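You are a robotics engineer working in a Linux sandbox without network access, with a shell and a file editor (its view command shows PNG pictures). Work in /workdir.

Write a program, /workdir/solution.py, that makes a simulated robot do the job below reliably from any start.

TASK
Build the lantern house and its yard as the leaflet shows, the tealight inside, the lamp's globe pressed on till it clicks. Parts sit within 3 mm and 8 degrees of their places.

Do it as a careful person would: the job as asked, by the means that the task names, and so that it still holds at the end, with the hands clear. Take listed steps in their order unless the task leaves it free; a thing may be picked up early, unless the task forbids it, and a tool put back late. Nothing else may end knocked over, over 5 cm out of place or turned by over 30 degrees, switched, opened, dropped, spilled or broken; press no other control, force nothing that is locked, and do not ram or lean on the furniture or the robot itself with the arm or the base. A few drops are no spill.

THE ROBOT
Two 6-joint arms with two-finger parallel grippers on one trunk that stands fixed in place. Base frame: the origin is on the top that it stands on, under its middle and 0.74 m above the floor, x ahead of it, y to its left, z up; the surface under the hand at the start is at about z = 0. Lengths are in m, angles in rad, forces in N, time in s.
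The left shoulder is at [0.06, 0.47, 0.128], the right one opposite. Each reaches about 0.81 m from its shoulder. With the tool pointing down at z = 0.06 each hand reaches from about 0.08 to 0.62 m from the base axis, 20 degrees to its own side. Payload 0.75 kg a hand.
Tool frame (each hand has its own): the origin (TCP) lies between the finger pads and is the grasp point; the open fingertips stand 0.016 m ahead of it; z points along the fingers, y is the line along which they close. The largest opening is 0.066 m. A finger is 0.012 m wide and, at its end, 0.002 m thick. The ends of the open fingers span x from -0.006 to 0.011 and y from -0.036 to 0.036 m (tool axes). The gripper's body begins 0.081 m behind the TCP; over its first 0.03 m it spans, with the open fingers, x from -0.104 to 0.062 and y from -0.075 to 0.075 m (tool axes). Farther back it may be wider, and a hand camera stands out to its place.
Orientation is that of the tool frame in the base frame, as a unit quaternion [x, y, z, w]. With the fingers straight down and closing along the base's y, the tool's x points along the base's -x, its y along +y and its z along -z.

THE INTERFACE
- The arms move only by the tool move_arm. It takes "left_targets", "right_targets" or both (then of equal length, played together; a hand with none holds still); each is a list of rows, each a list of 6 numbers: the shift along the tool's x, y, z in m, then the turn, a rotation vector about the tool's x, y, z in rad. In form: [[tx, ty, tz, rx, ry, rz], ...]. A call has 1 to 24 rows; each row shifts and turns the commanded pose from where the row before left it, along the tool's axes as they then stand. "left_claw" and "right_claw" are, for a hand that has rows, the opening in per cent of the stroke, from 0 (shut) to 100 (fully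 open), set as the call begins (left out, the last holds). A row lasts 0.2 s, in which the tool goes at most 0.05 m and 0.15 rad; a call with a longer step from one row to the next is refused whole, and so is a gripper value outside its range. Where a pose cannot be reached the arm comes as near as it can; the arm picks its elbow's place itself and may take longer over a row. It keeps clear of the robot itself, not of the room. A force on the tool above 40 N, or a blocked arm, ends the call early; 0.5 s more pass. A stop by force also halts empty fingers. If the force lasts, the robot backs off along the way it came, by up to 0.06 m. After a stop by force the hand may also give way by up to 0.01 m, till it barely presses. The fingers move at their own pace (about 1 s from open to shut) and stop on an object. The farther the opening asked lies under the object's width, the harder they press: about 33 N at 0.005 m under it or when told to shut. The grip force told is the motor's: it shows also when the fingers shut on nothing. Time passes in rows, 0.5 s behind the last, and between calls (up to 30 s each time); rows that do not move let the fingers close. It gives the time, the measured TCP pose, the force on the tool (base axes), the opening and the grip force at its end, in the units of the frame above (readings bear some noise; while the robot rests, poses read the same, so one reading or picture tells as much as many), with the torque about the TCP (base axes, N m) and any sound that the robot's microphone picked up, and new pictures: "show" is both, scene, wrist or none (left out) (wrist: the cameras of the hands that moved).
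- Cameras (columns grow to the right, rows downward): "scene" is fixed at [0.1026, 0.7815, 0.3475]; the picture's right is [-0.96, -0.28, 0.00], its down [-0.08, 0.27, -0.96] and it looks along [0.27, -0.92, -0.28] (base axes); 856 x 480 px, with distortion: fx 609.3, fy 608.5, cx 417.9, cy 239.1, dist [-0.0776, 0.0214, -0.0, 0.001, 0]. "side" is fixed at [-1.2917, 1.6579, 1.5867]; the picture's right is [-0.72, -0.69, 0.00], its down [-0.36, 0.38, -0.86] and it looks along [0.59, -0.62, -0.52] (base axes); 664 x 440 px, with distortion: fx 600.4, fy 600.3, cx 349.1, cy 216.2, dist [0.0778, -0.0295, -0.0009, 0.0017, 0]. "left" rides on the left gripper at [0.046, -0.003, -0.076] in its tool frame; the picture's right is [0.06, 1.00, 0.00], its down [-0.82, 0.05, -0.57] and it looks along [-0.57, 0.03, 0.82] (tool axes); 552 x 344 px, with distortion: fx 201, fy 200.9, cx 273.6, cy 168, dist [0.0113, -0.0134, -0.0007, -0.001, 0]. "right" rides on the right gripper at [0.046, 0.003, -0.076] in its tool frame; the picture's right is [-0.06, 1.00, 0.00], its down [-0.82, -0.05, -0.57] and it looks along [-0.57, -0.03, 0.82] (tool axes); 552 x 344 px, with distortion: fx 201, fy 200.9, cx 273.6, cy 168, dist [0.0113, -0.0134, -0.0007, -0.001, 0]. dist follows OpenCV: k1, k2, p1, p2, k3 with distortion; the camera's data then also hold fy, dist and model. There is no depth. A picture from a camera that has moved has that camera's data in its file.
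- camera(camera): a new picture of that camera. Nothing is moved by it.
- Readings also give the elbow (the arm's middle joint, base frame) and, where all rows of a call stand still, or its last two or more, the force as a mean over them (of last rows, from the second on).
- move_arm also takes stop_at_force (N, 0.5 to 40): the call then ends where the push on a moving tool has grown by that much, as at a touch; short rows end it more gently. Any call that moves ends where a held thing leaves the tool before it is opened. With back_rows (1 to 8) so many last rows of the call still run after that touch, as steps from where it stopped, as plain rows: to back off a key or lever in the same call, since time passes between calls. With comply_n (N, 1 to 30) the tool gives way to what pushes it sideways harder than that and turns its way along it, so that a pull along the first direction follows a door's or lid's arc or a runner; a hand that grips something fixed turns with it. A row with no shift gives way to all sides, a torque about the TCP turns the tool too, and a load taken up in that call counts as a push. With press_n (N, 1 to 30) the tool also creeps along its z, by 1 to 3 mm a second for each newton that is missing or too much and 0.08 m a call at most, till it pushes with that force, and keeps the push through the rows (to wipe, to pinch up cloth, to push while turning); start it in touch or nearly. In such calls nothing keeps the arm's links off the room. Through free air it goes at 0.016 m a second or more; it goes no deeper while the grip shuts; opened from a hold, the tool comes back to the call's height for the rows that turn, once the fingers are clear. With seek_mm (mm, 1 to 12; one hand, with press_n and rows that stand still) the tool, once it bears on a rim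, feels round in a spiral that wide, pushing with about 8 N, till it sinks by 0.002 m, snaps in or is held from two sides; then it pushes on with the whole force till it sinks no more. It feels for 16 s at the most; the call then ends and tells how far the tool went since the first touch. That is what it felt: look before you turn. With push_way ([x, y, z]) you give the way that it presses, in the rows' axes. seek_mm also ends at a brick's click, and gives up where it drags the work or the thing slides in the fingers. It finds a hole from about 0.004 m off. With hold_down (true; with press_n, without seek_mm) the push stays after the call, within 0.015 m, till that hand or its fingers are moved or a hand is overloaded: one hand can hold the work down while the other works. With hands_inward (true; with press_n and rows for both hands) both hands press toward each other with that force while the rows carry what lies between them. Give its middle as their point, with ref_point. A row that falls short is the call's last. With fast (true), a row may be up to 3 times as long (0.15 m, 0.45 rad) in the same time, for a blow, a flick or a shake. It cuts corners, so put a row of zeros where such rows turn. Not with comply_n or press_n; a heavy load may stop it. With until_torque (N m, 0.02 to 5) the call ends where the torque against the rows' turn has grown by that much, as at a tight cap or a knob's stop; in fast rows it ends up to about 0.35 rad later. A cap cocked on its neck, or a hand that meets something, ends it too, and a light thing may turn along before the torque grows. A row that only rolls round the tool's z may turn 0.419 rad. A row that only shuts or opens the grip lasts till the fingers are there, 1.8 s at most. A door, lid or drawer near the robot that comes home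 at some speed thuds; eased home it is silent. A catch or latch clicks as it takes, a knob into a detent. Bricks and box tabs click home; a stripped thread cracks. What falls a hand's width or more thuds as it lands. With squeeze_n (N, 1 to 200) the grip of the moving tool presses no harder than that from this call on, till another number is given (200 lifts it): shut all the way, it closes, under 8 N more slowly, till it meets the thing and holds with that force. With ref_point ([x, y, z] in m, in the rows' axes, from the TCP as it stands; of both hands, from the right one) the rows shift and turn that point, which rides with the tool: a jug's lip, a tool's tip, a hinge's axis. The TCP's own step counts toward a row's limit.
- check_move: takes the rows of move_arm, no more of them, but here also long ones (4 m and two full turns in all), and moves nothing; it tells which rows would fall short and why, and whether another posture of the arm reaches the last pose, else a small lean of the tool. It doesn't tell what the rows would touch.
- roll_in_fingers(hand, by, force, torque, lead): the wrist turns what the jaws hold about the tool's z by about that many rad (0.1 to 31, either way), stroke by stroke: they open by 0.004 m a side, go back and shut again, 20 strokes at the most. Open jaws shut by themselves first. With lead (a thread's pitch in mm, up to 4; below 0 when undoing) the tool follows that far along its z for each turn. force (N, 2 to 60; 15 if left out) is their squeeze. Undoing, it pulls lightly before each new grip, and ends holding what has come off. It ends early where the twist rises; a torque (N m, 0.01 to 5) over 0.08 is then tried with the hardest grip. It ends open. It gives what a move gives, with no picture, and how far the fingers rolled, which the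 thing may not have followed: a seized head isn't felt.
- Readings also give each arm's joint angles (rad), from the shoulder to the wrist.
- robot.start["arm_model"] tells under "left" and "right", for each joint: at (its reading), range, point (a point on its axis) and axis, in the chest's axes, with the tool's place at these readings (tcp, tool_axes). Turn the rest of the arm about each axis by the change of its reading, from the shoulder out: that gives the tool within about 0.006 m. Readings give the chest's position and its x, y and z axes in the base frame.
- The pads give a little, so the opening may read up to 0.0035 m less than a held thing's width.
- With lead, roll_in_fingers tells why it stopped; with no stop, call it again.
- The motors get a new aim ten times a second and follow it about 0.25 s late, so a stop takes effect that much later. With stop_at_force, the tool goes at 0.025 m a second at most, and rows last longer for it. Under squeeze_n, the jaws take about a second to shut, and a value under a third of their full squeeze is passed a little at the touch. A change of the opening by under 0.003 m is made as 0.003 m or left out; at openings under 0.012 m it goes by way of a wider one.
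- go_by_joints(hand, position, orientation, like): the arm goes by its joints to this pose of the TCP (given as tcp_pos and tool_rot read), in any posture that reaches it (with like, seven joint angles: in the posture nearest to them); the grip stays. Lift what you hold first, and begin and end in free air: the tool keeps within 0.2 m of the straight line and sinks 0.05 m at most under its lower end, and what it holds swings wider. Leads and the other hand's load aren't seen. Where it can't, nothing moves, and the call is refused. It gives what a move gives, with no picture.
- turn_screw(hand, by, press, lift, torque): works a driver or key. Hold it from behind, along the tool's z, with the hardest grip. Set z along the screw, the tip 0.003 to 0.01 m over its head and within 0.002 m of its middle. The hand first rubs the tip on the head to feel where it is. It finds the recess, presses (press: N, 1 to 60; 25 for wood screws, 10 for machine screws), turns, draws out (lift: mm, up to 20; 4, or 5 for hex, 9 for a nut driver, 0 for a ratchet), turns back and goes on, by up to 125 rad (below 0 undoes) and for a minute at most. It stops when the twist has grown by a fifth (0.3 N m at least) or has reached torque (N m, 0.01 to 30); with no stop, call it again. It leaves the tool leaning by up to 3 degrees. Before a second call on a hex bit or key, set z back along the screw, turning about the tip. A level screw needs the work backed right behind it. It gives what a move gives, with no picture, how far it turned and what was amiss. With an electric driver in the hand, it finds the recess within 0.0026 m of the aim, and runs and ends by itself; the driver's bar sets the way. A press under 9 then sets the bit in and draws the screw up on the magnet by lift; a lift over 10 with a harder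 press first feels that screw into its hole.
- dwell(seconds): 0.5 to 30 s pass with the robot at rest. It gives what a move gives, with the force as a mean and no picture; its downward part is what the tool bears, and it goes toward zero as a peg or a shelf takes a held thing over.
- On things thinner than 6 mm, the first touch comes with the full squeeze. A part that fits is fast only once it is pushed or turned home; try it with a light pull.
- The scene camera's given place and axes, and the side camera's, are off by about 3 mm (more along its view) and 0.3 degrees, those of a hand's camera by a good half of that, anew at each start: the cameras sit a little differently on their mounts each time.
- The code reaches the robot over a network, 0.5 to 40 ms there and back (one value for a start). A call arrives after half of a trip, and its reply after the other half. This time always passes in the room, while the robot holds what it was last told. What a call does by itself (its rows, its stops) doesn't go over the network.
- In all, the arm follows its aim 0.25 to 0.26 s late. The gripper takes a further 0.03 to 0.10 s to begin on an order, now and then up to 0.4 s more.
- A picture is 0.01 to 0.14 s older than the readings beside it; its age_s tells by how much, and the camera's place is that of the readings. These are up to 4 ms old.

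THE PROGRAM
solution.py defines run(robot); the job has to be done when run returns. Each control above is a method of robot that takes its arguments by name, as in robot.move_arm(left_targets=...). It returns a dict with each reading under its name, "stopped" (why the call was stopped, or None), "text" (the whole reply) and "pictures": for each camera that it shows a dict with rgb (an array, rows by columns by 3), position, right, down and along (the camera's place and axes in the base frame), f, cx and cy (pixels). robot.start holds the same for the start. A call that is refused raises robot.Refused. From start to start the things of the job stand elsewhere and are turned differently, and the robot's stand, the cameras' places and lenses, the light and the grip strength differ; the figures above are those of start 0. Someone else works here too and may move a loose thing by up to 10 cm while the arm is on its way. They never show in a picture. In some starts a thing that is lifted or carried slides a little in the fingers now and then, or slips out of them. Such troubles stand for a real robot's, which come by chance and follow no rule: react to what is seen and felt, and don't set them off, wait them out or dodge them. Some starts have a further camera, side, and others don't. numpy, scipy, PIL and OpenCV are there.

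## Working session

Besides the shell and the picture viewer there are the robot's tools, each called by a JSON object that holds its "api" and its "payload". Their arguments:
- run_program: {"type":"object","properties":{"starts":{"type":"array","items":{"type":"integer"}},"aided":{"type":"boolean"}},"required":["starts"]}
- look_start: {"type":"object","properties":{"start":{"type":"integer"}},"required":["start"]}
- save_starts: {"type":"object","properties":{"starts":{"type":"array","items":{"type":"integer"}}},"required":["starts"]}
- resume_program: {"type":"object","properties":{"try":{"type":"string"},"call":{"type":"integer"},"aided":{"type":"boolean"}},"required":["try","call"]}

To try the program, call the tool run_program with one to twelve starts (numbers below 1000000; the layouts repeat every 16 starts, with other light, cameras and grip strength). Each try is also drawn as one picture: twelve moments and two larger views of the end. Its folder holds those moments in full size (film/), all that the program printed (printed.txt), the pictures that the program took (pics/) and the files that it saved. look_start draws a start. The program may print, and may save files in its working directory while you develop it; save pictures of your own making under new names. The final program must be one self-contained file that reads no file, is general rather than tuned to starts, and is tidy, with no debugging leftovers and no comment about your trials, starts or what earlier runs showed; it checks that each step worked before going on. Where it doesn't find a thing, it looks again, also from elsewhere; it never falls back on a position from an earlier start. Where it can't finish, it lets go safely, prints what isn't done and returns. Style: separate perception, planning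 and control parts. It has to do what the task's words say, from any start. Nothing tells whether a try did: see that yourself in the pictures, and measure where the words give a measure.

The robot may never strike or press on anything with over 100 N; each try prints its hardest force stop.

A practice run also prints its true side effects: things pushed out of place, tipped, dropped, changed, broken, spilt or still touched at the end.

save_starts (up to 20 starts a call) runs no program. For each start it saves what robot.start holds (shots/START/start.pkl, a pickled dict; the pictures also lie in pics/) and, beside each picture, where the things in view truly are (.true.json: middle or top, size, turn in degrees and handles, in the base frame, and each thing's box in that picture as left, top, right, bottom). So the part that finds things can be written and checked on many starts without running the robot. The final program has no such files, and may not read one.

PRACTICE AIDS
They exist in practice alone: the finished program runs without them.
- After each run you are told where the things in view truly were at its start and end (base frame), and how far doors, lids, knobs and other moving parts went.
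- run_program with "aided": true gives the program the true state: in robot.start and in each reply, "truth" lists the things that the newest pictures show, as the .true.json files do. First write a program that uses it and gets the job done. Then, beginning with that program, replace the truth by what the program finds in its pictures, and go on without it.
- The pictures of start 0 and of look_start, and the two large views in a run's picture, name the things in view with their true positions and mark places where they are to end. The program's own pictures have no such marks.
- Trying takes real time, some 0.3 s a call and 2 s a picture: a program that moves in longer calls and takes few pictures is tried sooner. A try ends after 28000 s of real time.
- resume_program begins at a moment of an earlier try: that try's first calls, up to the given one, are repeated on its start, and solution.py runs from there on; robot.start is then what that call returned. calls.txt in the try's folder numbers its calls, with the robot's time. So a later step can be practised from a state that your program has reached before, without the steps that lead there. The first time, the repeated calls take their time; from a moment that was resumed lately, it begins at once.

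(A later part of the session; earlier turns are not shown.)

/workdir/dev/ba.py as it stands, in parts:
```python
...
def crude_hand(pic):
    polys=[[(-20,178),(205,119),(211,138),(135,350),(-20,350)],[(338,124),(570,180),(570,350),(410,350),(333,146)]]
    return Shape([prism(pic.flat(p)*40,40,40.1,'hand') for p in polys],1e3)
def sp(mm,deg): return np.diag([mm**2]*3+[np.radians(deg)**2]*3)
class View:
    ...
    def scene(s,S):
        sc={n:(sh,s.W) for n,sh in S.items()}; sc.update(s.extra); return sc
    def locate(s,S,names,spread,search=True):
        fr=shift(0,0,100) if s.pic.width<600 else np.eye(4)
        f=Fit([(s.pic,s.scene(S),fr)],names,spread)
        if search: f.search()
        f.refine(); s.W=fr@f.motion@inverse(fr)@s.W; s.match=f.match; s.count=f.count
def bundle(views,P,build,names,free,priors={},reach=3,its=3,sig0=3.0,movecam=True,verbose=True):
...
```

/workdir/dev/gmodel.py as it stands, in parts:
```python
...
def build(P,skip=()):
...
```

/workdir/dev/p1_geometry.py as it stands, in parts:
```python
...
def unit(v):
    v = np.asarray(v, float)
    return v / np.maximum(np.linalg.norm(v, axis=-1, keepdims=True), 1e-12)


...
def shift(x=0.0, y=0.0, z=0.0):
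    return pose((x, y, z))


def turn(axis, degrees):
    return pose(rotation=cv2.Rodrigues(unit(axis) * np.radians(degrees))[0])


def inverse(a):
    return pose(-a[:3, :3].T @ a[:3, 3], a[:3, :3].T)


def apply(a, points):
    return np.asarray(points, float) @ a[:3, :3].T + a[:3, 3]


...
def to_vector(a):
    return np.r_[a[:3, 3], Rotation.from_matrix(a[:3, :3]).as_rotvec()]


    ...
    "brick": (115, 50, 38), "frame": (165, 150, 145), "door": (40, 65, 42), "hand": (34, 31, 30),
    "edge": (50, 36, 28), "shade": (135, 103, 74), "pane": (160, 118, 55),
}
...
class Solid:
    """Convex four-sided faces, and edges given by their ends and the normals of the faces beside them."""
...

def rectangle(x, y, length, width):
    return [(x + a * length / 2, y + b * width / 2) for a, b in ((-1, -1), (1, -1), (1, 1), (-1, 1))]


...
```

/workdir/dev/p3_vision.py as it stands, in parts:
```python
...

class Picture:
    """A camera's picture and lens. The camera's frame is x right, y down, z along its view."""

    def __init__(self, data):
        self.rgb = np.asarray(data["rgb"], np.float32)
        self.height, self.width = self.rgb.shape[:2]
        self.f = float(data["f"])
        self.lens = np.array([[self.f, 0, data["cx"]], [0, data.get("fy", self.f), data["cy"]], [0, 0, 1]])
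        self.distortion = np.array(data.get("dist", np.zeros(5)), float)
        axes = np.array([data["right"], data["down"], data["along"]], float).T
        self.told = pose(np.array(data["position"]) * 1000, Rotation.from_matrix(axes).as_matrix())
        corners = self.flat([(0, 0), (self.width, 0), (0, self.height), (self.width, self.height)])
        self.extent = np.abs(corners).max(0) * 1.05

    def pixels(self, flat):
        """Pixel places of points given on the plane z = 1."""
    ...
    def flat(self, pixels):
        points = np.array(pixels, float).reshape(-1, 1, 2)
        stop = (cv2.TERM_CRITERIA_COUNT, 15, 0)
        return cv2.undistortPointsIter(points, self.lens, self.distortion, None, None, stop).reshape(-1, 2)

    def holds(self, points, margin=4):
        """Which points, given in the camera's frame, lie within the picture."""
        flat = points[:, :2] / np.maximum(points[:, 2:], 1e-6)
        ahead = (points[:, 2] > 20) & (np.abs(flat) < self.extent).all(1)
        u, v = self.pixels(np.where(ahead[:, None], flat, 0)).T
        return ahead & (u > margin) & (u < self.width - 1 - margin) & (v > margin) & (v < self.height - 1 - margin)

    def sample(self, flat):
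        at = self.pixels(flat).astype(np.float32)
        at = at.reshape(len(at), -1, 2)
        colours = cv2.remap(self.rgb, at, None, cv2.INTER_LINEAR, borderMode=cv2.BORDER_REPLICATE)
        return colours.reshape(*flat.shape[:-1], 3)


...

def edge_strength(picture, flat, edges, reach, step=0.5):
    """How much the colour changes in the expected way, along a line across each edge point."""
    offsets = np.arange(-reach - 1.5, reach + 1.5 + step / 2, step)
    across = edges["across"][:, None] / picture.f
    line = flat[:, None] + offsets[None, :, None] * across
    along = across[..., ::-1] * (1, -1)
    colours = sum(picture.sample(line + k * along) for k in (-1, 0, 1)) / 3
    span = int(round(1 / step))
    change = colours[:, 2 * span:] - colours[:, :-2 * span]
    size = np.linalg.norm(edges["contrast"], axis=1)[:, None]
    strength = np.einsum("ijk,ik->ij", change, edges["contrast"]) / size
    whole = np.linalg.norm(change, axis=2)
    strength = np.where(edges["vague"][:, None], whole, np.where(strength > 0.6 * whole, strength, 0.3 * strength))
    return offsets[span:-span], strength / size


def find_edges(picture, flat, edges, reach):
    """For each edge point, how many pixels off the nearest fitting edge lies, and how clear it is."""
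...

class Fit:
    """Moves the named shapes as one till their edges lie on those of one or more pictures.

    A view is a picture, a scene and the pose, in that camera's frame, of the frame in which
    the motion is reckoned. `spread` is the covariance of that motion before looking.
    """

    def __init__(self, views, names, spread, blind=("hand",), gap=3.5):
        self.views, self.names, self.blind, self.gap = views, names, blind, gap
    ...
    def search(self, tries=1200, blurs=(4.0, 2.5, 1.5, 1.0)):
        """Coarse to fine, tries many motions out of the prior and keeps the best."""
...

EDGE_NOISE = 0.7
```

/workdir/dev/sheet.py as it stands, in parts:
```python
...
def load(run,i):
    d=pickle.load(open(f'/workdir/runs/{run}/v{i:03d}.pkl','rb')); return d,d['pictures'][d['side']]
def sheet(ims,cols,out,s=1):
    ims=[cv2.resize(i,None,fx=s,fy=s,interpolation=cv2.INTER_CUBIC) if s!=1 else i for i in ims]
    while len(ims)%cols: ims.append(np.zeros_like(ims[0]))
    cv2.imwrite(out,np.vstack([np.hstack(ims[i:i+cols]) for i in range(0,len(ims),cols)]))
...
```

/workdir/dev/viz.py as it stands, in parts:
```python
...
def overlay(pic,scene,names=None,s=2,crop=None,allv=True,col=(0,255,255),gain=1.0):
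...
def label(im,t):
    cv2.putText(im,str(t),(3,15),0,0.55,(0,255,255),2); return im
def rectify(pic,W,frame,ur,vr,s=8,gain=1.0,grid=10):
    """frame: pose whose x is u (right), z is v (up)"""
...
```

View /workdir/v/a.png

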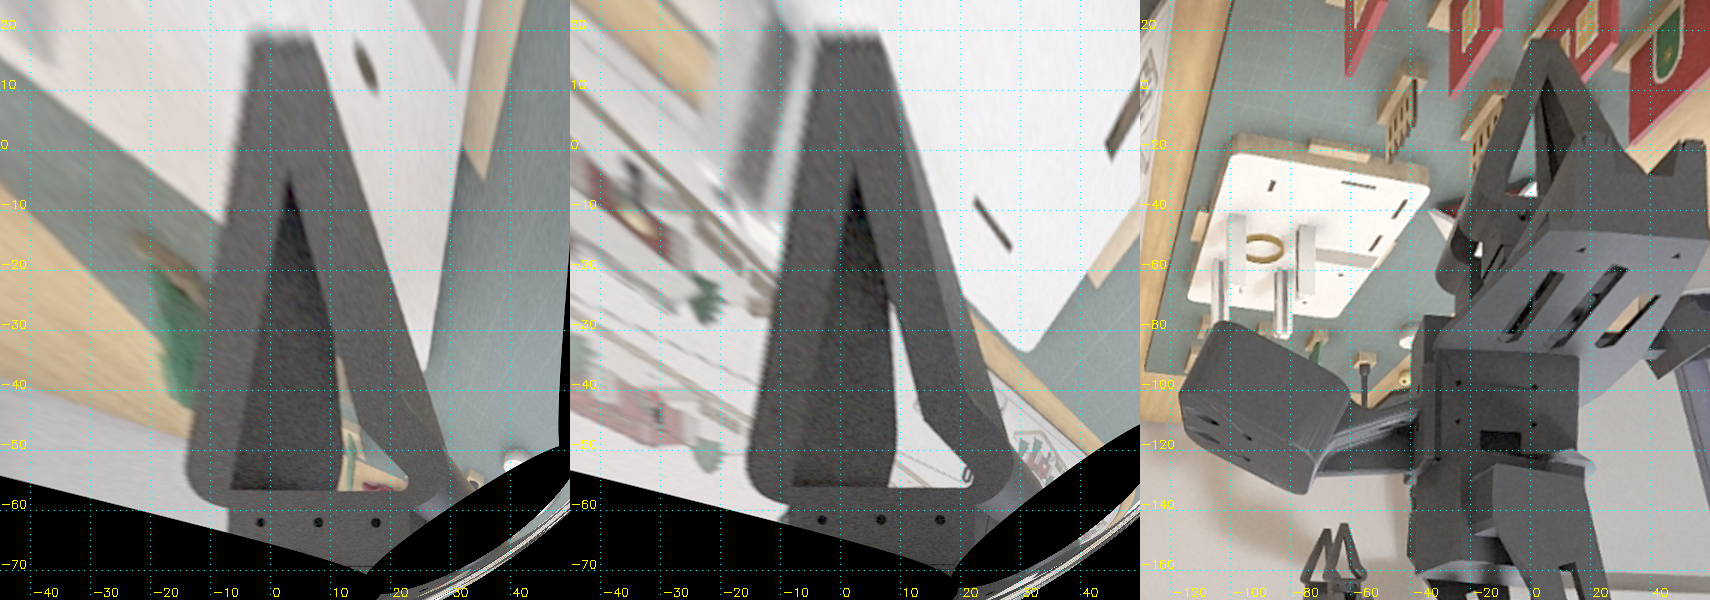

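```bash
cd /workdir/dev; python3 - <<'E'
import re
s=open('p3_vision.py').read()
s=s.replace('''        self.height, self.width = self.rgb.shape[:2]
''','''        self.light = 255 * (self.rgb / 255) ** GAMMA
        self.height, self.width = self.rgb.shape[:2]
''')
s=s.replace('''    def sample(self, flat):
        at = self.pixels(flat).astype(np.float32)
        at = at.reshape(len(at), -1, 2)
        colours = cv2.remap(self.rgb, at, None, cv2.INTER_LINEAR, borderMode=cv2.BORDER_REPLICATE)
        return colours.reshape(*flat.shape[:-1], 3)
''','''    def sample(self, image, flat):
        at = self.pixels(flat).astype(np.float32).reshape(len(flat), -1, 2)
        values = cv2.remap(image, at, None, cv2.INTER_LINEAR, borderMode=cv2.BORDER_REPLICATE)
        return values.reshape(*flat.shape[:-1], -1)
''')
a=s.index('def edge_strength'); b=s.index('class Fit')
s=s[:a]+'''def find_edges(picture, flat, edges, reach, step=0.5):
    """For each edge point, how many pixels off the nearest fitting edge lies, and how clear it is."""
    offsets = np.arange(-reach - 3.5, reach + 3.5 + step / 2, step)
    across = edges["across"][:, None] / picture.f
    line = flat[:, None] + offsets[None, :, None] * across
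    along = across[..., ::-1] * (1, -1)
    light = sum(picture.sample(picture.light, line + k * along) for k in (-1, 0, 1)) / 3
    colours = 255 * (light / 255) ** (1 / GAMMA)
    change, offsets = colours[:, 4:] - colours[:, :-4], offsets[2:-2]
    size = np.linalg.norm(edges["contrast"], axis=1)[:, None]
    strength = np.einsum("ijk,ik->ij", change, edges["contrast"]) / size
    whole = np.linalg.norm(change, axis=2)
    strength = np.where(edges["vague"][:, None], whole, np.where(strength > 0.6 * whole, strength, 0.3 * strength))
    strength /= size
    before, middle, after = strength[:, 3:-5], strength[:, 4:-4], strength[:, 5:-3]
    peaks = (middle >= before) & (middle > after) & (middle > 0.12)
    merit = np.where(peaks, np.minimum(middle, 0.6) * np.exp(-0.7 * (offsets[4:-4] / reach) ** 2), 0)
    rows, best = np.arange(len(flat)), merit.argmax(1) + 4
    # The lens blurs light, not grey levels: the edge lies where the light changes fastest.
    rise = light[:, 4:] - light[:, :-4]
    rise = np.einsum("ijk,ik->ij", rise, rise[rows, best])
    near = best[:, None] + np.arange(-2, 3)
    top = near[rows, rise[rows[:, None], near].argmax(1)]
    a, b, c = (rise[rows, top + k] for k in (-1, 0, 1))
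    off = offsets[top] + step * np.clip(0.5 * (a - c) / np.minimum(a - 2 * b + c, -1e-6), -0.5, 0.5)
    return off, np.where(merit.max(1) > 0, np.clip(strength[rows, best] / 0.35, 0, 1), 0)


'''+s[b:]
s=s.replace('''EDGE_NOISE = 0.7''','').rstrip()+'\n'
s=s.replace('''

class Picture:''','''
GAMMA = 2.2
EDGE_NOISE = 0.7


class Picture:''',1)
open('p3_vision.py','w').write(s)
E
cat > t10.py <<'E'
import p3_vision,sys
p3_vision.GAMMA=float(sys.argv[1])
from ba import *
from gmodel import P,build
S=build(P); names=['plate','holders','walls','cleats','fences','firs','lamp']
views=[]; W=pickle.load(open('W.pkl','rb'))
for i in list(range(0,22))+list(range(26,53)):
    d,p=load('004_start0',i); v=View(('004_start0',i),p,W['004_start0',i]); v.extra={'hand':(crude_hand(v.pic),np.eye(4))}; views.append(v)
pri=dict(wx=(264,.02),wy=(286,.02),gx=(68,.02),qy=(-354,.03),qx=(334,.03),mz=(9,.02),wz=(9.2,.02))
free=[k for k in P if k not in('hx','hy','hl','hw','ps','ph','mx0','mx1','my0','my1')]
bundle(views,P,build,names,free,pri,reach=2,its=2)
E
for g in 1.0 2.2; do python3 t10.py $g > /tmp/o$g & done; wait; cat /tmp/o1.0 /tmp/o2.2
```

```text
it 0 n 37102 mad 0.215 maxstep 3.28
it 1 n 36973 mad 0.177 maxstep 1.05
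mz=9.00 px=422.17 py=-34.10 pl=170.61 pw=260.78 pz=24.65 pr=10.81 f1x=-70.07 f1y=92.09 f2x=-70.07 f2y=33.98 f3x=-24.10 f3y=116.13 fl=30.01 fw=3.98 t1x=44.94 t1y=95.17 t2x=45.04 t2y=-95.22 t3x=-40.08 t3y=-95.16 tl=16.12 tw=3.96 lx=-58.08 ly=-32.10 lr=2.89 ax0=-82.10 ax1=-7.98 ay=-0.06 aw=24.06 rx=32.02 ry=-0.14 ro=21.94 ri=19.13 rh=4.52 wz=9.20 wh=63.76 ww=72.52 sw=56.30 wt=5.17 wx=263.99 wy=286.00 gx=67.97 fx=264.09 fy=176.07 tx=334.07 ty=-249.14 qx=334.01 qy=-354.00 lpx=254.13 lpy=-293.90 hz=20.61 hwid=18.16 hl_w=92.41 hl_s=75.50(~0.3) hl_f=50.29 hl_t=40.25 hl_q=66.24 hl_l=24.30 hwl=24.16 cl=49.87 cw=9.52 cz=15.23 cg=0.66 a0=25.85 a1=13.82 b1=24.10 a2=20.79 a3=8.75 b3=46.20 a4=14.87 b5=73.78(~0.2) a5=1.61 sl=2.40 sq=30.19(~0.2) st=30.13(~0.2) tt=67.67 tm=4.16 tc=2.18(~0.2) tz=25.59 qz=14.41 ft=3.84 tabw=8.26 fz=20.93 fh=30.86 fs=25.70 fg=10.48 fp=3.11 fr0=7.00 fr1=16.56 fr2=21.98 fet=3.82 dw=13.35 dh=32.74 di=10.35 wiw=20.84 wi0=25.12 wi1=50.47 wio=13.99 l0=20.76(~0.2) lr0=7.28 l1=29.40(~0.4) l2=38.00(~0.5) lr1=3.97 l3=82.51 lr2=7.43 l4=84.39(~0.2) lr3=2.41 l5=91.26(~0.3)
it 0 n 37117 mad 0.307 maxstep 3.28
it 1 n 37141 mad 0.157 maxstep 1.02
mz=9.00 px=422.09 py=-34.03 pl=170.02 pw=260.07 pz=24.88 pr=10.47 f1x=-69.98 f1y=92.01 f2x=-69.99 f2y=33.95 f3x=-24.03 f3y=116.00 fl=30.62 fw=4.62 t1x=44.97 t1y=95.01 t2x=45.01 t2y=-95.04 t3x=-40.01 t3y=-95.02 tl=16.61 tw=4.67 lx=-57.99 ly=-32.06 lr=3.22 ax0=-82.08 ax1=-7.82 ay=-0.06 aw=24.26 rx=31.94 ry=-0.14 ro=22.12 ri=18.95 rh=4.85 wz=9.20 wh=63.94 ww=73.01 sw=56.89 wt=5.19 wx=263.98 wy=286.00 gx=67.99 fx=264.10 fy=176.01 tx=334.07 ty=-249.07 qx=334.04 qy=-354.00 lpx=254.11 lpy=-293.86 hz=20.79 hwid=17.95 hl_w=92.50 hl_s=75.60(~0.3) hl_f=49.99 hl_t=40.06 hl_q=65.93 hl_l=24.03 hwl=23.96 cl=49.24 cw=9.21 cz=15.45 cg=0.98 a0=26.07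 a1=14.08 b1=24.19 a2=20.95 a3=9.02 b3=46.35 a4=15.04 b5=74.14(~0.2) a5=1.66 sl=2.27 sq=30.26(~0.2) st=30.37(~0.2) tt=68.12 tm=4.24 tc=2.37(~0.2) tz=25.60 qz=14.38 ft=4.13 tabw=8.48 fz=21.05 fh=31.06 fs=25.72 fg=10.50 fp=2.99 fr0=6.94 fr1=16.95 fr2=21.95 fet=4.15 dw=13.14 dh=32.87 di=10.56 wiw=20.36 wi0=25.58 wi1=50.33 wio=14.01 l0=20.70(~0.2) lr0=7.52 l1=29.32(~0.4) l2=38.41(~0.5) lr1=4.12 l3=82.53 lr2=7.48 l4=84.66(~0.2) lr3=2.48 l5=91.37(~0.3)
```

```bash
cd /workdir/dev; sed -i 's/^bundle(views,P,build,names,free,pri,reach=2,its=2)/bundle(views,P,build,names,free,pri,reach=2,its=4); json.dump(P,open("P.json","w")); W.update({v.key:v.W for v in views}); pickle.dump(W,open("W.pkl","wb"))/' t10.py; python3 t10.py 2.2; python3 - <<'E'
import json
for f in ('scene','left','right'):
  for t in json.load(open(f'../shots/8/pics/000_{f}.true.json'))['things']: print(f,{k:v for k,v in t.items() if k!='box'})
E
cat > t11.py <<'E'
from ba import *
W=pickle.load(open('W.pkl','rb'))
def best(target,normal,n=3,maxd=400):
    out=[]
    for (run,i),w in W.items():
        if run=='shot': continue
        c=inverse(w)[:3,3]; d=c-target; pic=Picture(load(run,i)[1]); pc=apply(w,[target])
        if not pic.holds(pc,30)[0]: continue
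        u=pic.pixels(pc[:,:2]/pc[:,2:])[0]
        if u[1]>115 and not 235<u[0]<310: continue
        out.append((abs(unit(d)@normal)/np.linalg.norm(d),run,i))
    return sorted(out)[::-1][:n]
if __name__=='__main__':
    rows=[]
    for (x,y) in ((334,-249),(334,-354)):
        ims=[]
        for s,run,i in best(np.array([x,y,50.]),X,4):
            ims.append(label(rectify(Picture(load(run,i)[1]),W[run,i],shift(x-2,y,0)@turn(Z,90),(-36,36),(0,102),s=6,gain=1.8),i))
        rows.append(np.hstack(ims))
    cv2.imwrite('../v/a.png',np.vstack(rows))
E
python3 t11.py
```

```text
it 0 n 37117 mad 0.307 maxstep 3.28
it 1 n 37141 mad 0.157 maxstep 1.02
it 2 n 37017 mad 0.142 maxstep 0.41
it 3 n 36904 mad 0.138 maxstep 0.36
mz=9.00 px=422.08 py=-34.02 pl=170.00 pw=260.05 pz=24.86 pr=10.47 f1x=-69.98 f1y=92.01 f2x=-69.99 f2y=33.97 f3x=-24.04 f3y=116.00 fl=30.62 fw=4.62 t1x=44.96 t1y=95.03 t2x=45.02 t2y=-95.02 t3x=-40.00 t3y=-95.00 tl=16.61 tw=4.68 lx=-57.98 ly=-32.03 lr=3.22 ax0=-82.07 ax1=-7.82 ay=-0.04 aw=24.26 rx=31.94 ry=-0.12 ro=22.15 ri=18.90 rh=4.80 wz=9.20 wh=63.79 ww=73.09 sw=56.98 wt=5.17 wx=263.99 wy=286.00 gx=67.99 fx=264.08 fy=175.97 tx=334.05 ty=-249.06 qx=334.02 qy=-354.00 lpx=254.09 lpy=-293.89 hz=20.89 hwid=17.97 hl_w=92.13 hl_s=74.83(~0.3) hl_f=50.02 hl_t=40.08 hl_q=65.91 hl_l=24.01 hwl=23.94 cl=49.23 cw=9.21 cz=15.44 cg=0.98 a0=26.03 a1=14.04 b1=24.05 a2=20.99 a3=8.99 b3=46.18 a4=15.05 b5=73.86(~0.2) a5=1.68 sl=2.28 sq=30.01(~0.2) st=30.19(~0.2) tt=68.02 tm=4.10 tc=2.42(~0.2) tz=25.77 qz=14.71 ft=4.21 tabw=8.45 fz=21.00 fh=31.08 fs=25.71 fg=10.49 fp=2.99 fr0=6.95 fr1=16.97 fr2=21.95 fet=4.17 dw=13.13 dh=32.70 di=10.59 wiw=20.33 wi0=25.42 wi1=50.14 wio=14.02 l0=20.83(~0.2) lr0=7.53 l1=29.45(~0.4) l2=38.34(~0.5) lr1=4.15 l3=82.59 lr2=7.49 l4=84.73(~0.2) lr3=2.74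 l5=90.95(~0.3)
scene {'name': 'battery tealight', 'centre': [0.225, -0.197, 0.027], 'size': [0.038, 0.038, 0.035], 'yaw': 50.0, 'tilt': 0, 'foot_top_z': [0.009, 0.044]}
scene {'name': 'door wall', 'centre': [0.264, 0.286, 0.041], 'size': [0.073, 0.005, 0.064], 'yaw': -90.0, 'tilt': 0, 'foot_top_z': [0.009, 0.073]}
scene {'name': 'two window wall', 'centre': [0.332, 0.286, 0.041], 'size': [0.073, 0.005, 0.064], 'yaw': -90.0, 'tilt': 0, 'foot_top_z': [0.009, 0.073]}
scene {'name': 'short wall', 'centre': [0.4, 0.286, 0.041], 'size': [0.057, 0.005, 0.064], 'yaw': -90.0, 'tilt': 0, 'foot_top_z': [0.009, 0.073]}
scene {'name': 'short wall', 'centre': [0.468, 0.286, 0.041], 'size': [0.057, 0.005, 0.064], 'yaw': -90.0, 'tilt': 0, 'foot_top_z': [0.009, 0.073]}
scene {'name': 'picket fence', 'centre': [0.264, 0.176, 0.031], 'size': [0.048, 0.004, 0.042], 'yaw': -90.0, 'tilt': 0, 'foot_top_z': [0.01, 0.052]}
scene {'name': 'picket fence', 'centre': [0.332, 0.176, 0.031], 'size': [0.048, 0.004, 0.042], 'yaw': -90.0, 'tilt': 0, 'foot_top_z': [0.01, 0.052]}
scene {'name': 'picket fence', 'centre': [0.4, 0.176, 0.031], 'size': [0.048, 0.004, 0.042], 'yaw': -90.0, 'tilt': 0, 'foot_top_z': [0.01, 0.052]}
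scene {'name': 'tabbed fir half', 'centre': [0.335, -0.249, 0.052], 'size': [0.052, 0.004, 0.085], 'yaw': -90.0, 'tilt': 1, 'foot_top_z': [0.009, 0.094]}
scene {'name': 'pointed fir half', 'centre': [0.334, -0.354, 0.049], 'size': [0.052, 0.004, 0.08], 'yaw': -90.0, 'tilt': 0, 'foot_top_z': [0.009, 0.089]}
scene {'name': 'tabbed fir half', 'centre': [0.403, -0.249, 0.052], 'size': [0.052, 0.004, 0.085], 'yaw': -90.0, 'tilt': 1, 'foot_top_z': [0.009, 0.094]}
scene {'name': 'pointed fir half', 'centre': [0.402, -0.354, 0.049], 'size': [0.052, 0.004, 0.08], 'yaw': -90.0, 'tilt': 0, 'foot_top_z': [0.009, 0.089]}
scene {'name': 'tabbed fir half', 'centre': [0.471, -0.249, 0.052], 'size': [0.052, 0.004, 0.085], 'yaw': -90.0, 'tilt': 1, 'foot_top_z': [0.009, 0.094]}
scene {'name': 'pointed fir half', 'centre': [0.47, -0.354, 0.049], 'size': [0.052, 0.004, 0.08], 'yaw': -90.0, 'tilt': 0, 'foot_top_z': [0.009, 0.089]}
scene {'name': 'lamp post', 'centre': [0.254, -0.294, 0.052], 'size': [0.015, 0.015, 0.083], 'yaw': -90.0, 'tilt': 0, 'foot_top_z': [0.01, 0.093]}
scene {'name': 'snowy roof', 'centre': [0.25, 0.042, 0.042], 'size': [0.108, 0.094, 0.066], 'yaw': 47.0, 'tilt': 0, 'foot_top_z': [0.009, 0.075]}
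left {'name': 'battery tealight', 'centre': [0.225, -0.197, 0.027], 'size': [0.038, 0.038, 0.035], 'yaw': 50.0, 'tilt': 0, 'foot_top_z': [0.009, 0.044]}
left {'name': 'door wall', 'centre': [0.264, 0.286, 0.041], 'size': [0.073, 0.005, 0.064], 'yaw': -90.0, 'tilt': 0, 'foot_top_z': [0.009, 0.073]}
left {'name': 'two window wall', 'centre': [0.332, 0.286, 0.041], 'size': [0.073, 0.005, 0.064], 'yaw': -90.0, 'tilt': 0, 'foot_top_z': [0.009, 0.073]}
left {'name': 'short wall', 'centre': [0.4, 0.286, 0.041], 'size': [0.057, 0.005, 0.064], 'yaw': -90.0, 'tilt': 0, 'foot_top_z': [0.009, 0.073]}
left {'name': 'short wall', 'centre': [0.468, 0.286, 0.041], 'size': [0.057, 0.005, 0.064], 'yaw': -90.0, 'tilt': 0, 'foot_top_z': [0.009, 0.073]}
left {'name': 'picket fence', 'centre': [0.264, 0.176, 0.031], 'size': [0.048, 0.004, 0.042], 'yaw': -90.0, 'tilt': 0, 'foot_top_z': [0.01, 0.052]}
left {'name': 'picket fence', 'centre': [0.332, 0.176, 0.031], 'size': [0.048, 0.004, 0.042], 'yaw': -90.0, 'tilt': 0, 'foot_top_z': [0.01, 0.052]}
left {'name': 'picket fence', 'centre': [0.4, 0.176, 0.031], 'size': [0.048, 0.004, 0.042], 'yaw': -90.0, 'tilt': 0, 'foot_top_z': [0.01, 0.052]}
left {'name': 'tabbed fir half', 'centre': [0.335, -0.249, 0.052], 'size': [0.052, 0.004, 0.085], 'yaw': -90.0, 'tilt': 1, 'foot_top_z': [0.009, 0.094]}
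left {'name': 'pointed fir half', 'centre': [0.334, -0.354, 0.049], 'size': [0.052, 0.004, 0.08], 'yaw': -90.0, 'tilt': 0, 'foot_top_z': [0.009, 0.089]}
left {'name': 'tabbed fir half', 'centre': [0.403, -0.249, 0.052], 'size': [0.052, 0.004, 0.085], 'yaw': -90.0, 'tilt': 1, 'foot_top_z': [0.009, 0.094]}
left {'name': 'pointed fir half', 'centre': [0.402, -0.354, 0.049], 'size': [0.052, 0.004, 0.08], 'yaw': -90.0, 'tilt': 0, 'foot_top_z': [0.009, 0.089]}
left {'name': 'tabbed fir half', 'centre': [0.471, -0.249, 0.052], 'size': [0.052, 0.004, 0.085], 'yaw': -90.0, 'tilt': 1, 'foot_top_z': [0.009, 0.094]}
left {'name': 'pointed fir half', 'centre': [0.47, -0.354, 0.049], 'size': [0.052, 0.004, 0.08], 'yaw': -90.0, 'tilt': 0, 'foot_top_z': [0.009, 0.089]}
left {'name': 'lamp post', 'centre': [0.254, -0.294, 0.052], 'size': [0.015, 0.015, 0.083], 'yaw': -90.0, 'tilt': 0, 'foot_top_z': [0.01, 0.093]}
left {'name': 'snowy roof', 'centre': [0.25, 0.042, 0.042], 'size': [0.108, 0.094, 0.066], 'yaw': 47.0, 'tilt': 0, 'foot_top_z': [0.009, 0.075]}
right {'name': 'battery tealight', 'centre': [0.225, -0.197, 0.027], 'size': [0.038, 0.038, 0.035], 'yaw': 50.0, 'tilt': 0, 'foot_top_z': [0.009, 0.044]}
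right {'name': 'door wall', 'centre': [0.264, 0.286, 0.041], 'size': [0.073, 0.005, 0.064], 'yaw': -90.0, 'tilt': 0, 'foot_top_z': [0.009, 0.073]}
right {'name': 'two window wall', 'centre': [0.332, 0.286, 0.041], 'size': [0.073, 0.005, 0.064], 'yaw': -90.0, 'tilt': 0, 'foot_top_z': [0.009, 0.073]}
right {'name': 'short wall', 'centre': [0.4, 0.286, 0.041], 'size': [0.057, 0.005, 0.064], 'yaw': -90.0, 'tilt': 0, 'foot_top_z': [0.009, 0.073]}
right {'name': 'short wall', 'centre': [0.468, 0.286, 0.041], 'size': [0.057, 0.005, 0.064], 'yaw': -90.0, 'tilt': 0, 'foot_top_z': [0.009, 0.073]}
right {'name': 'picket fence', 'centre': [0.264, 0.176, 0.031], 'size': [0.048, 0.004, 0.042], 'yaw': -90.0, 'tilt': 0, 'foot_top_z': [0.01, 0.052]}
right {'name': 'picket fence', 'centre': [0.332, 0.176, 0.031], 'size': [0.048, 0.004, 0.042], 'yaw': -90.0, 'tilt': 0, 'foot_top_z': [0.01, 0.052]}
right {'name': 'picket fence', 'centre': [0.4, 0.176, 0.031], 'size': [0.048, 0.004, 0.042], 'yaw': -90.0, 'tilt': 0, 'foot_top_z': [0.01, 0.052]}
right {'name': 'tabbed fir half', 'centre': [0.335, -0.249, 0.052], 'size': [0.052, 0.004, 0.085], 'yaw': -90.0, 'tilt': 1, 'foot_top_z': [0.009, 0.094]}
right {'name': 'pointed fir half', 'centre': [0.334, -0.354, 0.049], 'size': [0.052, 0.004, 0.08], 'yaw': -90.0, 'tilt': 0, 'foot_top_z': [0.009, 0.089]}
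right {'name': 'tabbed fir half', 'centre': [0.403, -0.249, 0.052], 'size': [0.052, 0.004, 0.085], 'yaw': -90.0, 'tilt': 1, 'foot_top_z': [0.009, 0.094]}
right {'name': 'pointed fir half', 'centre': [0.402, -0.354, 0.049], 'size': [0.052, 0.004, 0.08], 'yaw': -90.0, 'tilt': 0, 'foot_top_z': [0.009, 0.089]}
right {'name': 'tabbed fir half', 'centre': [0.471, -0.249, 0.052], 'size': [0.052, 0.004, 0.085], 'yaw': -90.0, 'tilt': 1, 'foot_top_z': [0.009, 0.094]}
right {'name': 'pointed fir half', 'centre': [0.47, -0.354, 0.049], 'size': [0.052, 0.004, 0.08], 'yaw': -90.0, 'tilt': 0, 'foot_top_z': [0.009, 0.089]}
right {'name': 'lamp post', 'centre': [0.254, -0.294, 0.052], 'size': [0.015, 0.015, 0.083], 'yaw': -90.0, 'tilt': 0, 'foot_top_z': [0.01, 0.093]}
right {'name': 'snowy roof', 'centre': [0.25, 0.042, 0.042], 'size': [0.108, 0.094, 0.066], 'yaw': 47.0, 'tilt': 0, 'foot_top_z': [0.009, 0.075]}
```

View /workdir/v/a.png

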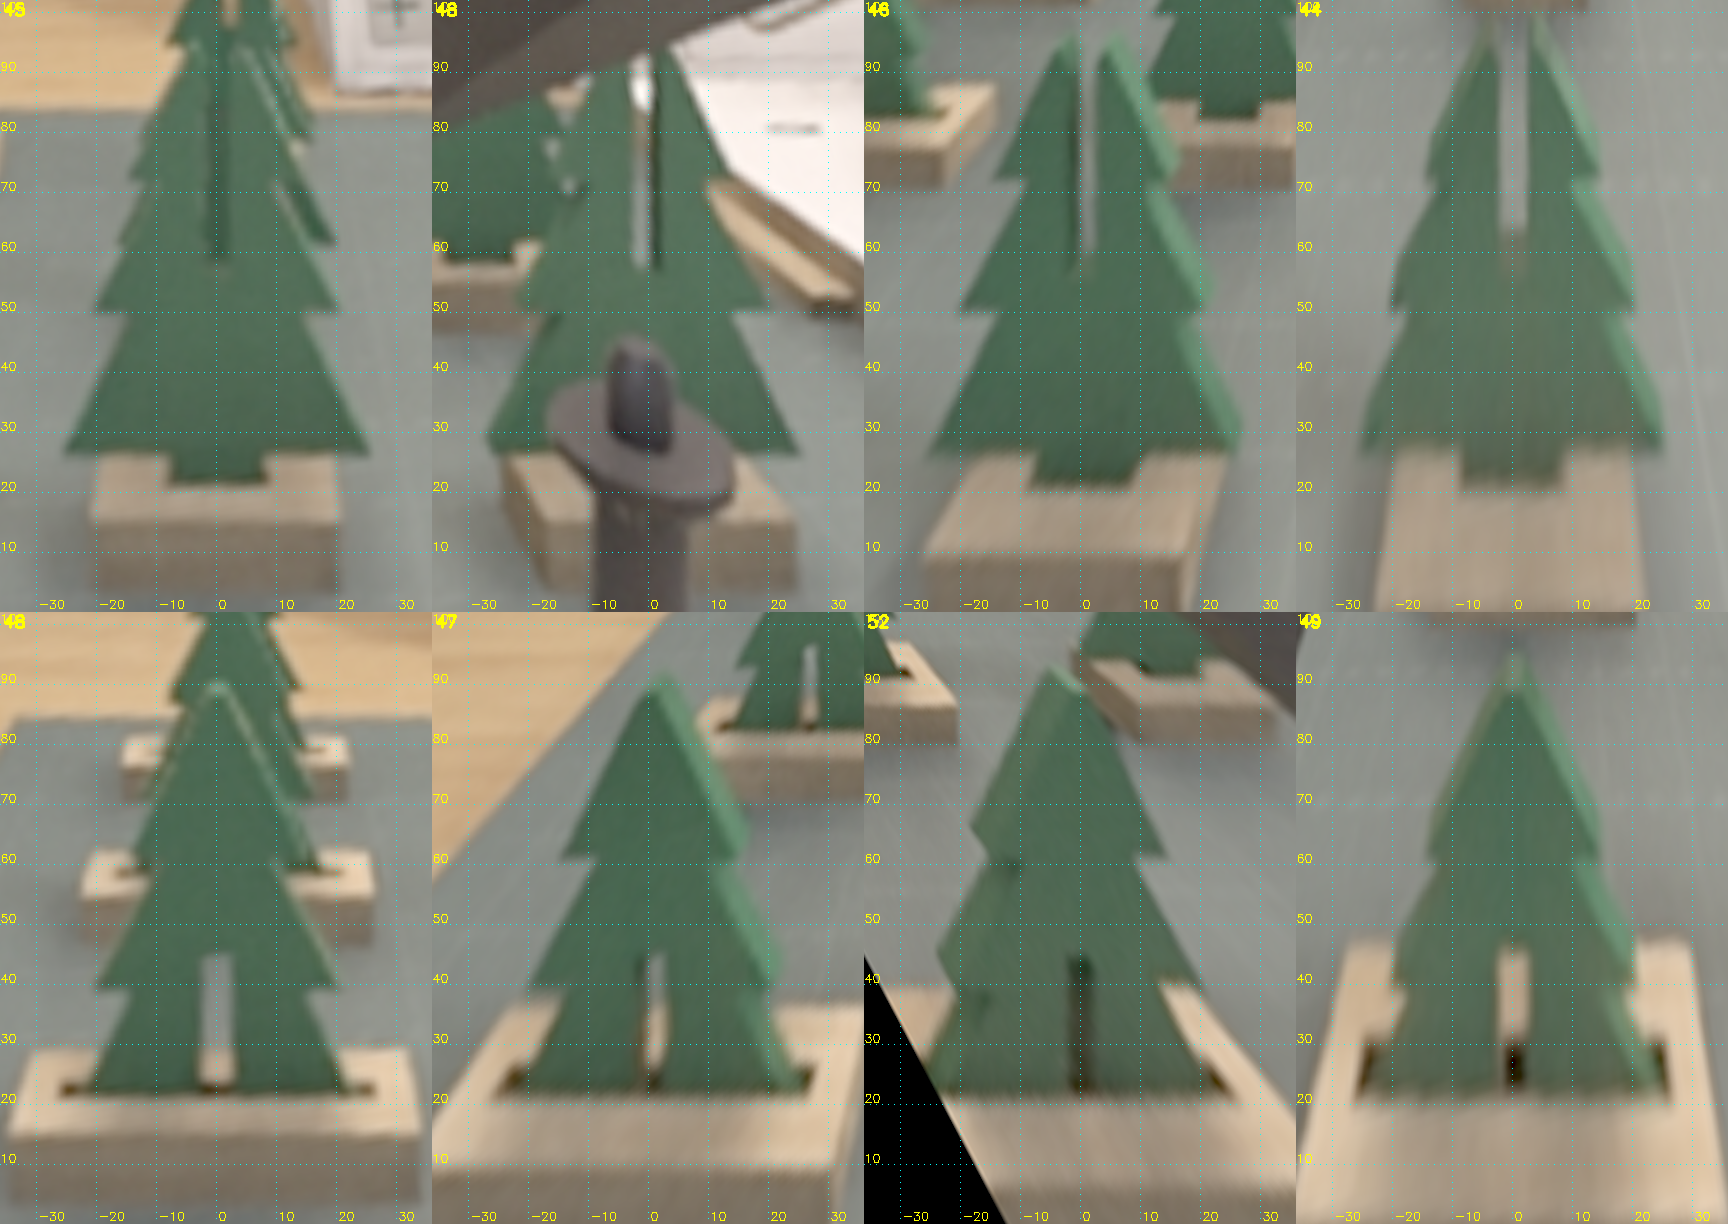

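```bash
cd /workdir/dev; python3 - <<'E'
s=open('p1_geometry.py').read()
s=s.replace('''"edge": (50, 36, 28),''','''"groove": (75, 70, 68), "flame": (190, 120, 40), "edge": (50, 36, 28),''')
s=s.replace('''def rectangle(x, y''','''def loft(low, high, material):
    """A convex solid between two outlines in space with as many corners, four at the ends."""
    low, high = np.array(low, float), np.array(high, float)
    quads = np.array([low, high, *[(low[i - 1], low[i], high[i], high[i - 1]) for i in range(4)]])
    normals = unit(np.cross(quads[:, 2] - quads[:, 0], quads[:, 3] - quads[:, 1]))
    normals *= np.sign(np.einsum("ij,ij->i", normals, quads.mean(1) - quads.mean((0, 1))))[:, None]
    edges = []
    for i in range(4):
        side = normals[2 + i]
        edges += [(low[i - 1], low[i], side, normals[0]), (high[i - 1], high[i], side, normals[1]),
                  (low[i], high[i], side, normals[2 + (i + 1) % 4])]
    return Solid(quads, normals, [material] * 6, edges)


def rectangle(x, y''')
open('p1_geometry.py','w').write(s)
E
cat > t12.py <<'E'
from ba import *; from chain import *
from gmodel import P,build
S=build(P); names=['plate','holders','walls','cleats','mat','fences','firs','lamp']
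W=pickle.load(open('W.pkl','rb')); ims=[]
for i in range(11,28):
    d,p=load('005_start8',i); best=None
    v=View(('005_start8',i),p); v.extra={'hand':(crude_hand(v.pic),np.eye(4))}
    fr=shift(0,0,60)
    f=Fit([(v.pic,v.scene(S),fr)],names,sp(10,2.5)).search(4000,(6,4,2.5,1.5,1)); v.W=fr@f.motion@inverse(fr)@v.W
    v.locate(S,names,sp(3,1))
    e=to_vector(v.W@v.pic.told); print(i,d['side'],e[:3].round(1),np.degrees(e[3:]).round(1),round(v.match,2),v.count); W[v.key]=v.W
    ims.append(label(overlay(v.pic,v.scene(S),list(S),s=1,crop=(0,0,552,220),gain=1.4),i))
pickle.dump(W,open('W.pkl','wb'))
sheet(ims,3,'../v/a.png')
E
python3 t12.py
```

```text
11 left [-5.3 -3.   8.2] [-2.3 -1.   4.6] 0.92 498
12 left [-5.2 -2.7  6. ] [-1.8 -2.8  5.3] 0.81 406
13 left [-0.7 -2.6  9. ] [ 0.5 -1.4  5.9] 0.75 454
14 left [-5.5 -1.1  7.1] [-1.7 -3.3  5.1] 0.83 780
15 left [-6.5 -4.   2.6] [-2.  -4.2  3.9] 0.78 815
16 left [-3.5 -7.6  1.3] [-2.4 -4.1  3. ] 0.79 645
17 left [-4.1 -1.3  9.9] [-2.1 -0.8  4.8] 0.78 812
18 left [ 1.2  0.7 11.7] [ 1.5 -0.6  5.4] 0.82 306
19 right [-3.  -0.3  3.4] [ 3.9 -2.3 -0.7] 0.7 489
20 right [-5.5 -2.8  6.1] [ 2.2 -1.4 -3. ] 0.7 658
21 right [-2.1 -3.1  3.7] [ 4.   0.3 -1.4] 0.7 434
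22 right [-1.3 -4.1  2.9] [4.2 1.1 0.4] 0.69 437
23 right [-4.3  0.8  5.7] [ 0.2 -3.1 -2.7] 0.76 528
24 right [-6.4  0.1  0.2] [ 4.2 -0.7 -1.3] 0.62 502
25 right [-6.   2.9  4.2] [ 2.2 -2.5 -2.7] 0.75 627
26 right [-1.9  4.4  8.9] [-0.8 -3.1 -3.1] 0.73 521
27 right [-4.3 -3.  -1. ] [ 4.2  1.  -0.1] 0.87 231
```

View /workdir/v/a.png

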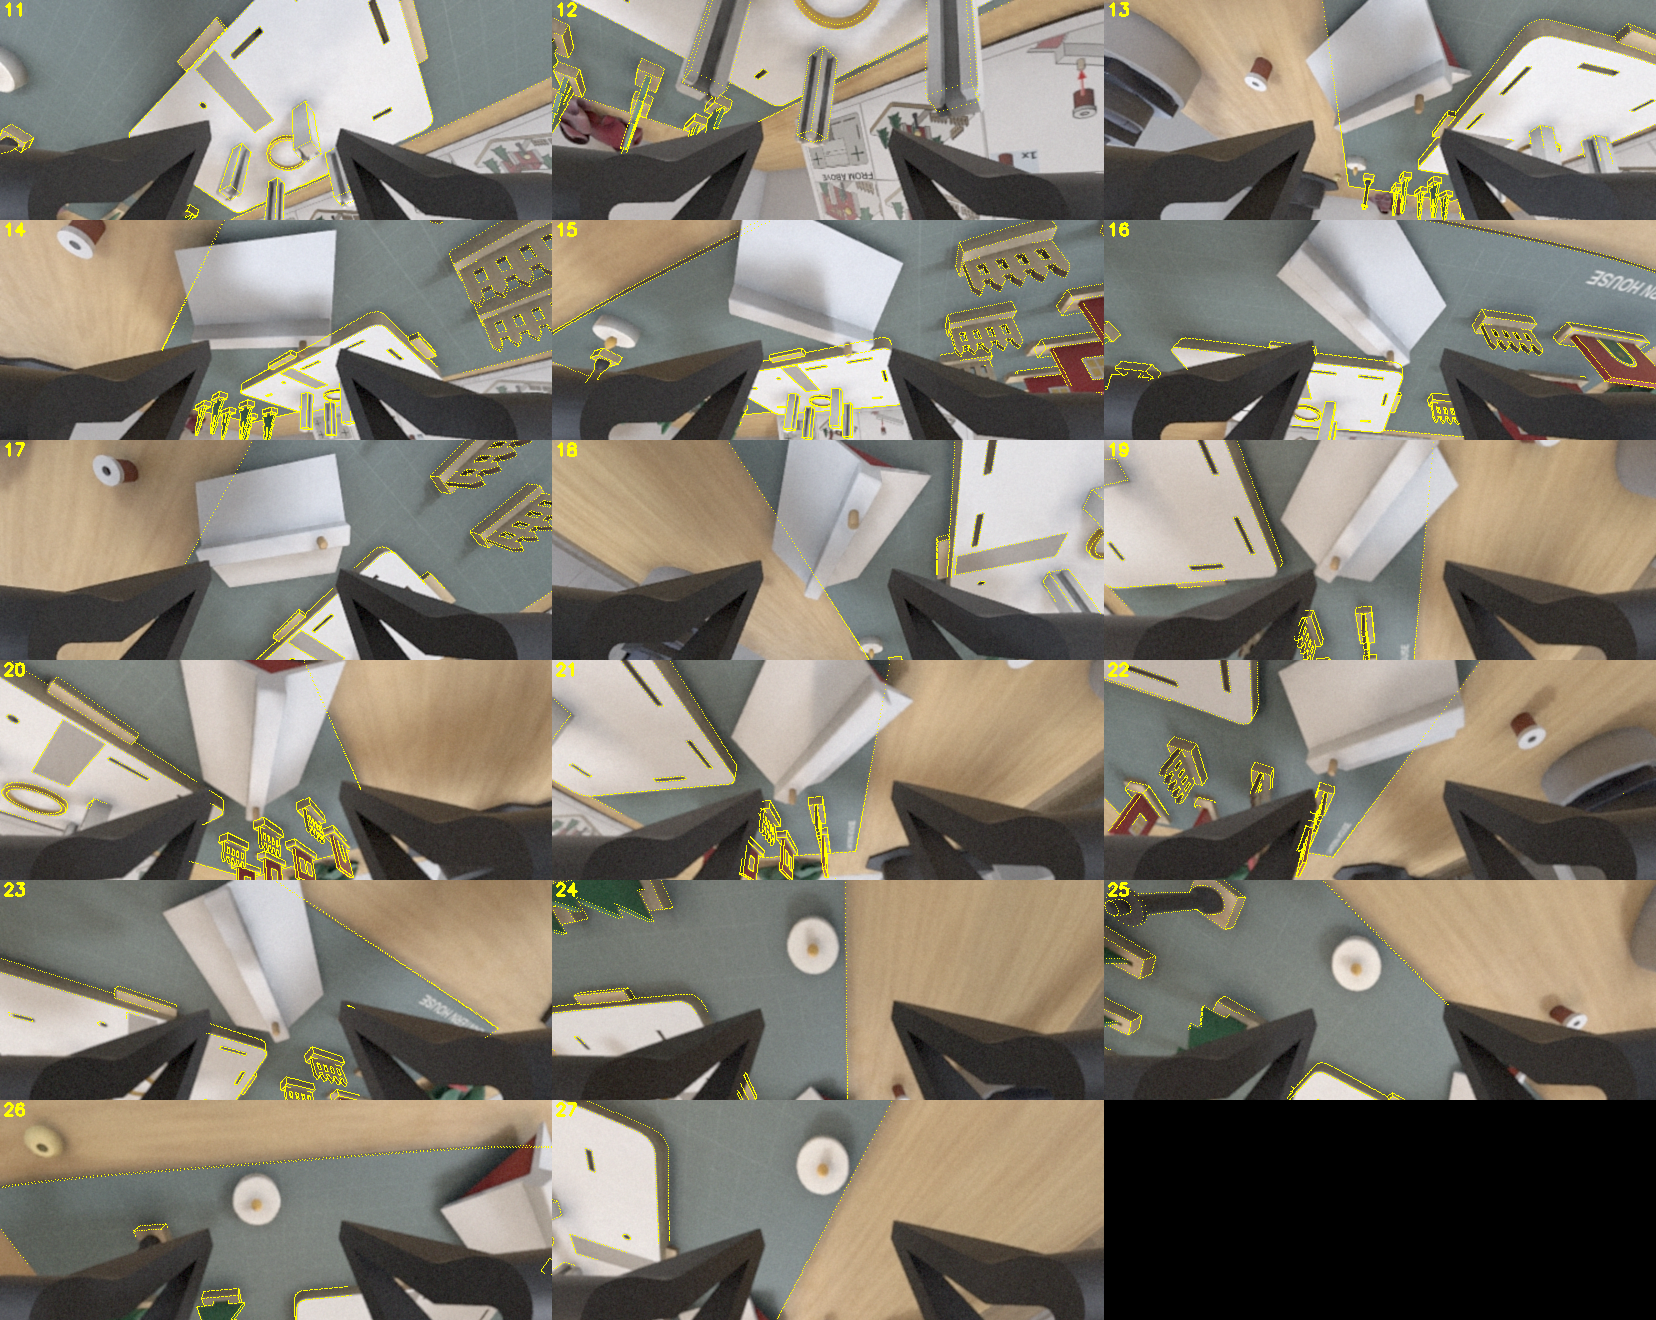

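```bash
cd /workdir/dev; cat > t13.py <<'E'
from ba import *
W=pickle.load(open('W.pkl','rb'))
R=shift(250,42,9)@turn(Z,47)
def rc(run,i,fr,ur,vr,s,g=1.0): return label(rectify(Picture(load(run,i)[1]),W[run,i],fr,ur,vr,s=s,gain=g),i)
r1=[rc('005_start8',i,R@shift(0,y,0),(-70,70),(-10,75),4.5) for i,y in ((14,-5),(22,5),(17,-5))]
r2=[rc('005_start8',i,R@turn(X,90)@shift(0,z,0),(-70,70),(-60,60),4.5) for i,z in ((17,54),(23,54),(19,54))]
st=pickle.load(open('../shots/8/start.pkl','rb'))
r3=[rc('005_start8',26,R@turn(Z,90)@shift(0,45,0),(-70,70),(-10,75),4.5),rc('005_start8',13,R@turn(Z,90)@shift(0,-45,0),(-70,70),(-10,75),4.5),label(rectify(Picture(st['pictures']['scene']),W['shot',8],R@turn(Z,90)@shift(0,-45,0),(-70,70),(-10,75),4.5),'s')]
cv2.imwrite('../v/a.png',np.vstack([np.hstack(r1),np.hstack(r2),np.hstack(r3)]))
ims=[]
for k in range(16):
    st=pickle.load(open(f'../shots/{k}/start.pkl','rb')); t=[x for x in json.load(open(f'../shots/{k}/pics/000_scene.true.json'))['things'] if x['name']=='snowy roof']
    if not t: continue
    l,tp,r,b=t[0]['box']; c=np.array([(l+r)/2,(tp+b)/2]); im=cv2.warpAffine(st['pictures']['scene']['rgb'][...,::-1].copy(),np.array([[4,0,220-4*c[0]],[0,4,170-4*c[1]]]),(440,340),flags=cv2.INTER_CUBIC)
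    ims.append(label(im,f"{k} {t[0]['yaw']} {t[0]['tilt']} {t[0]['foot_top_z']}"))
sheet(ims,4,'../v/b.png')
E
python3 t13.py
```

```text
(no output)
```

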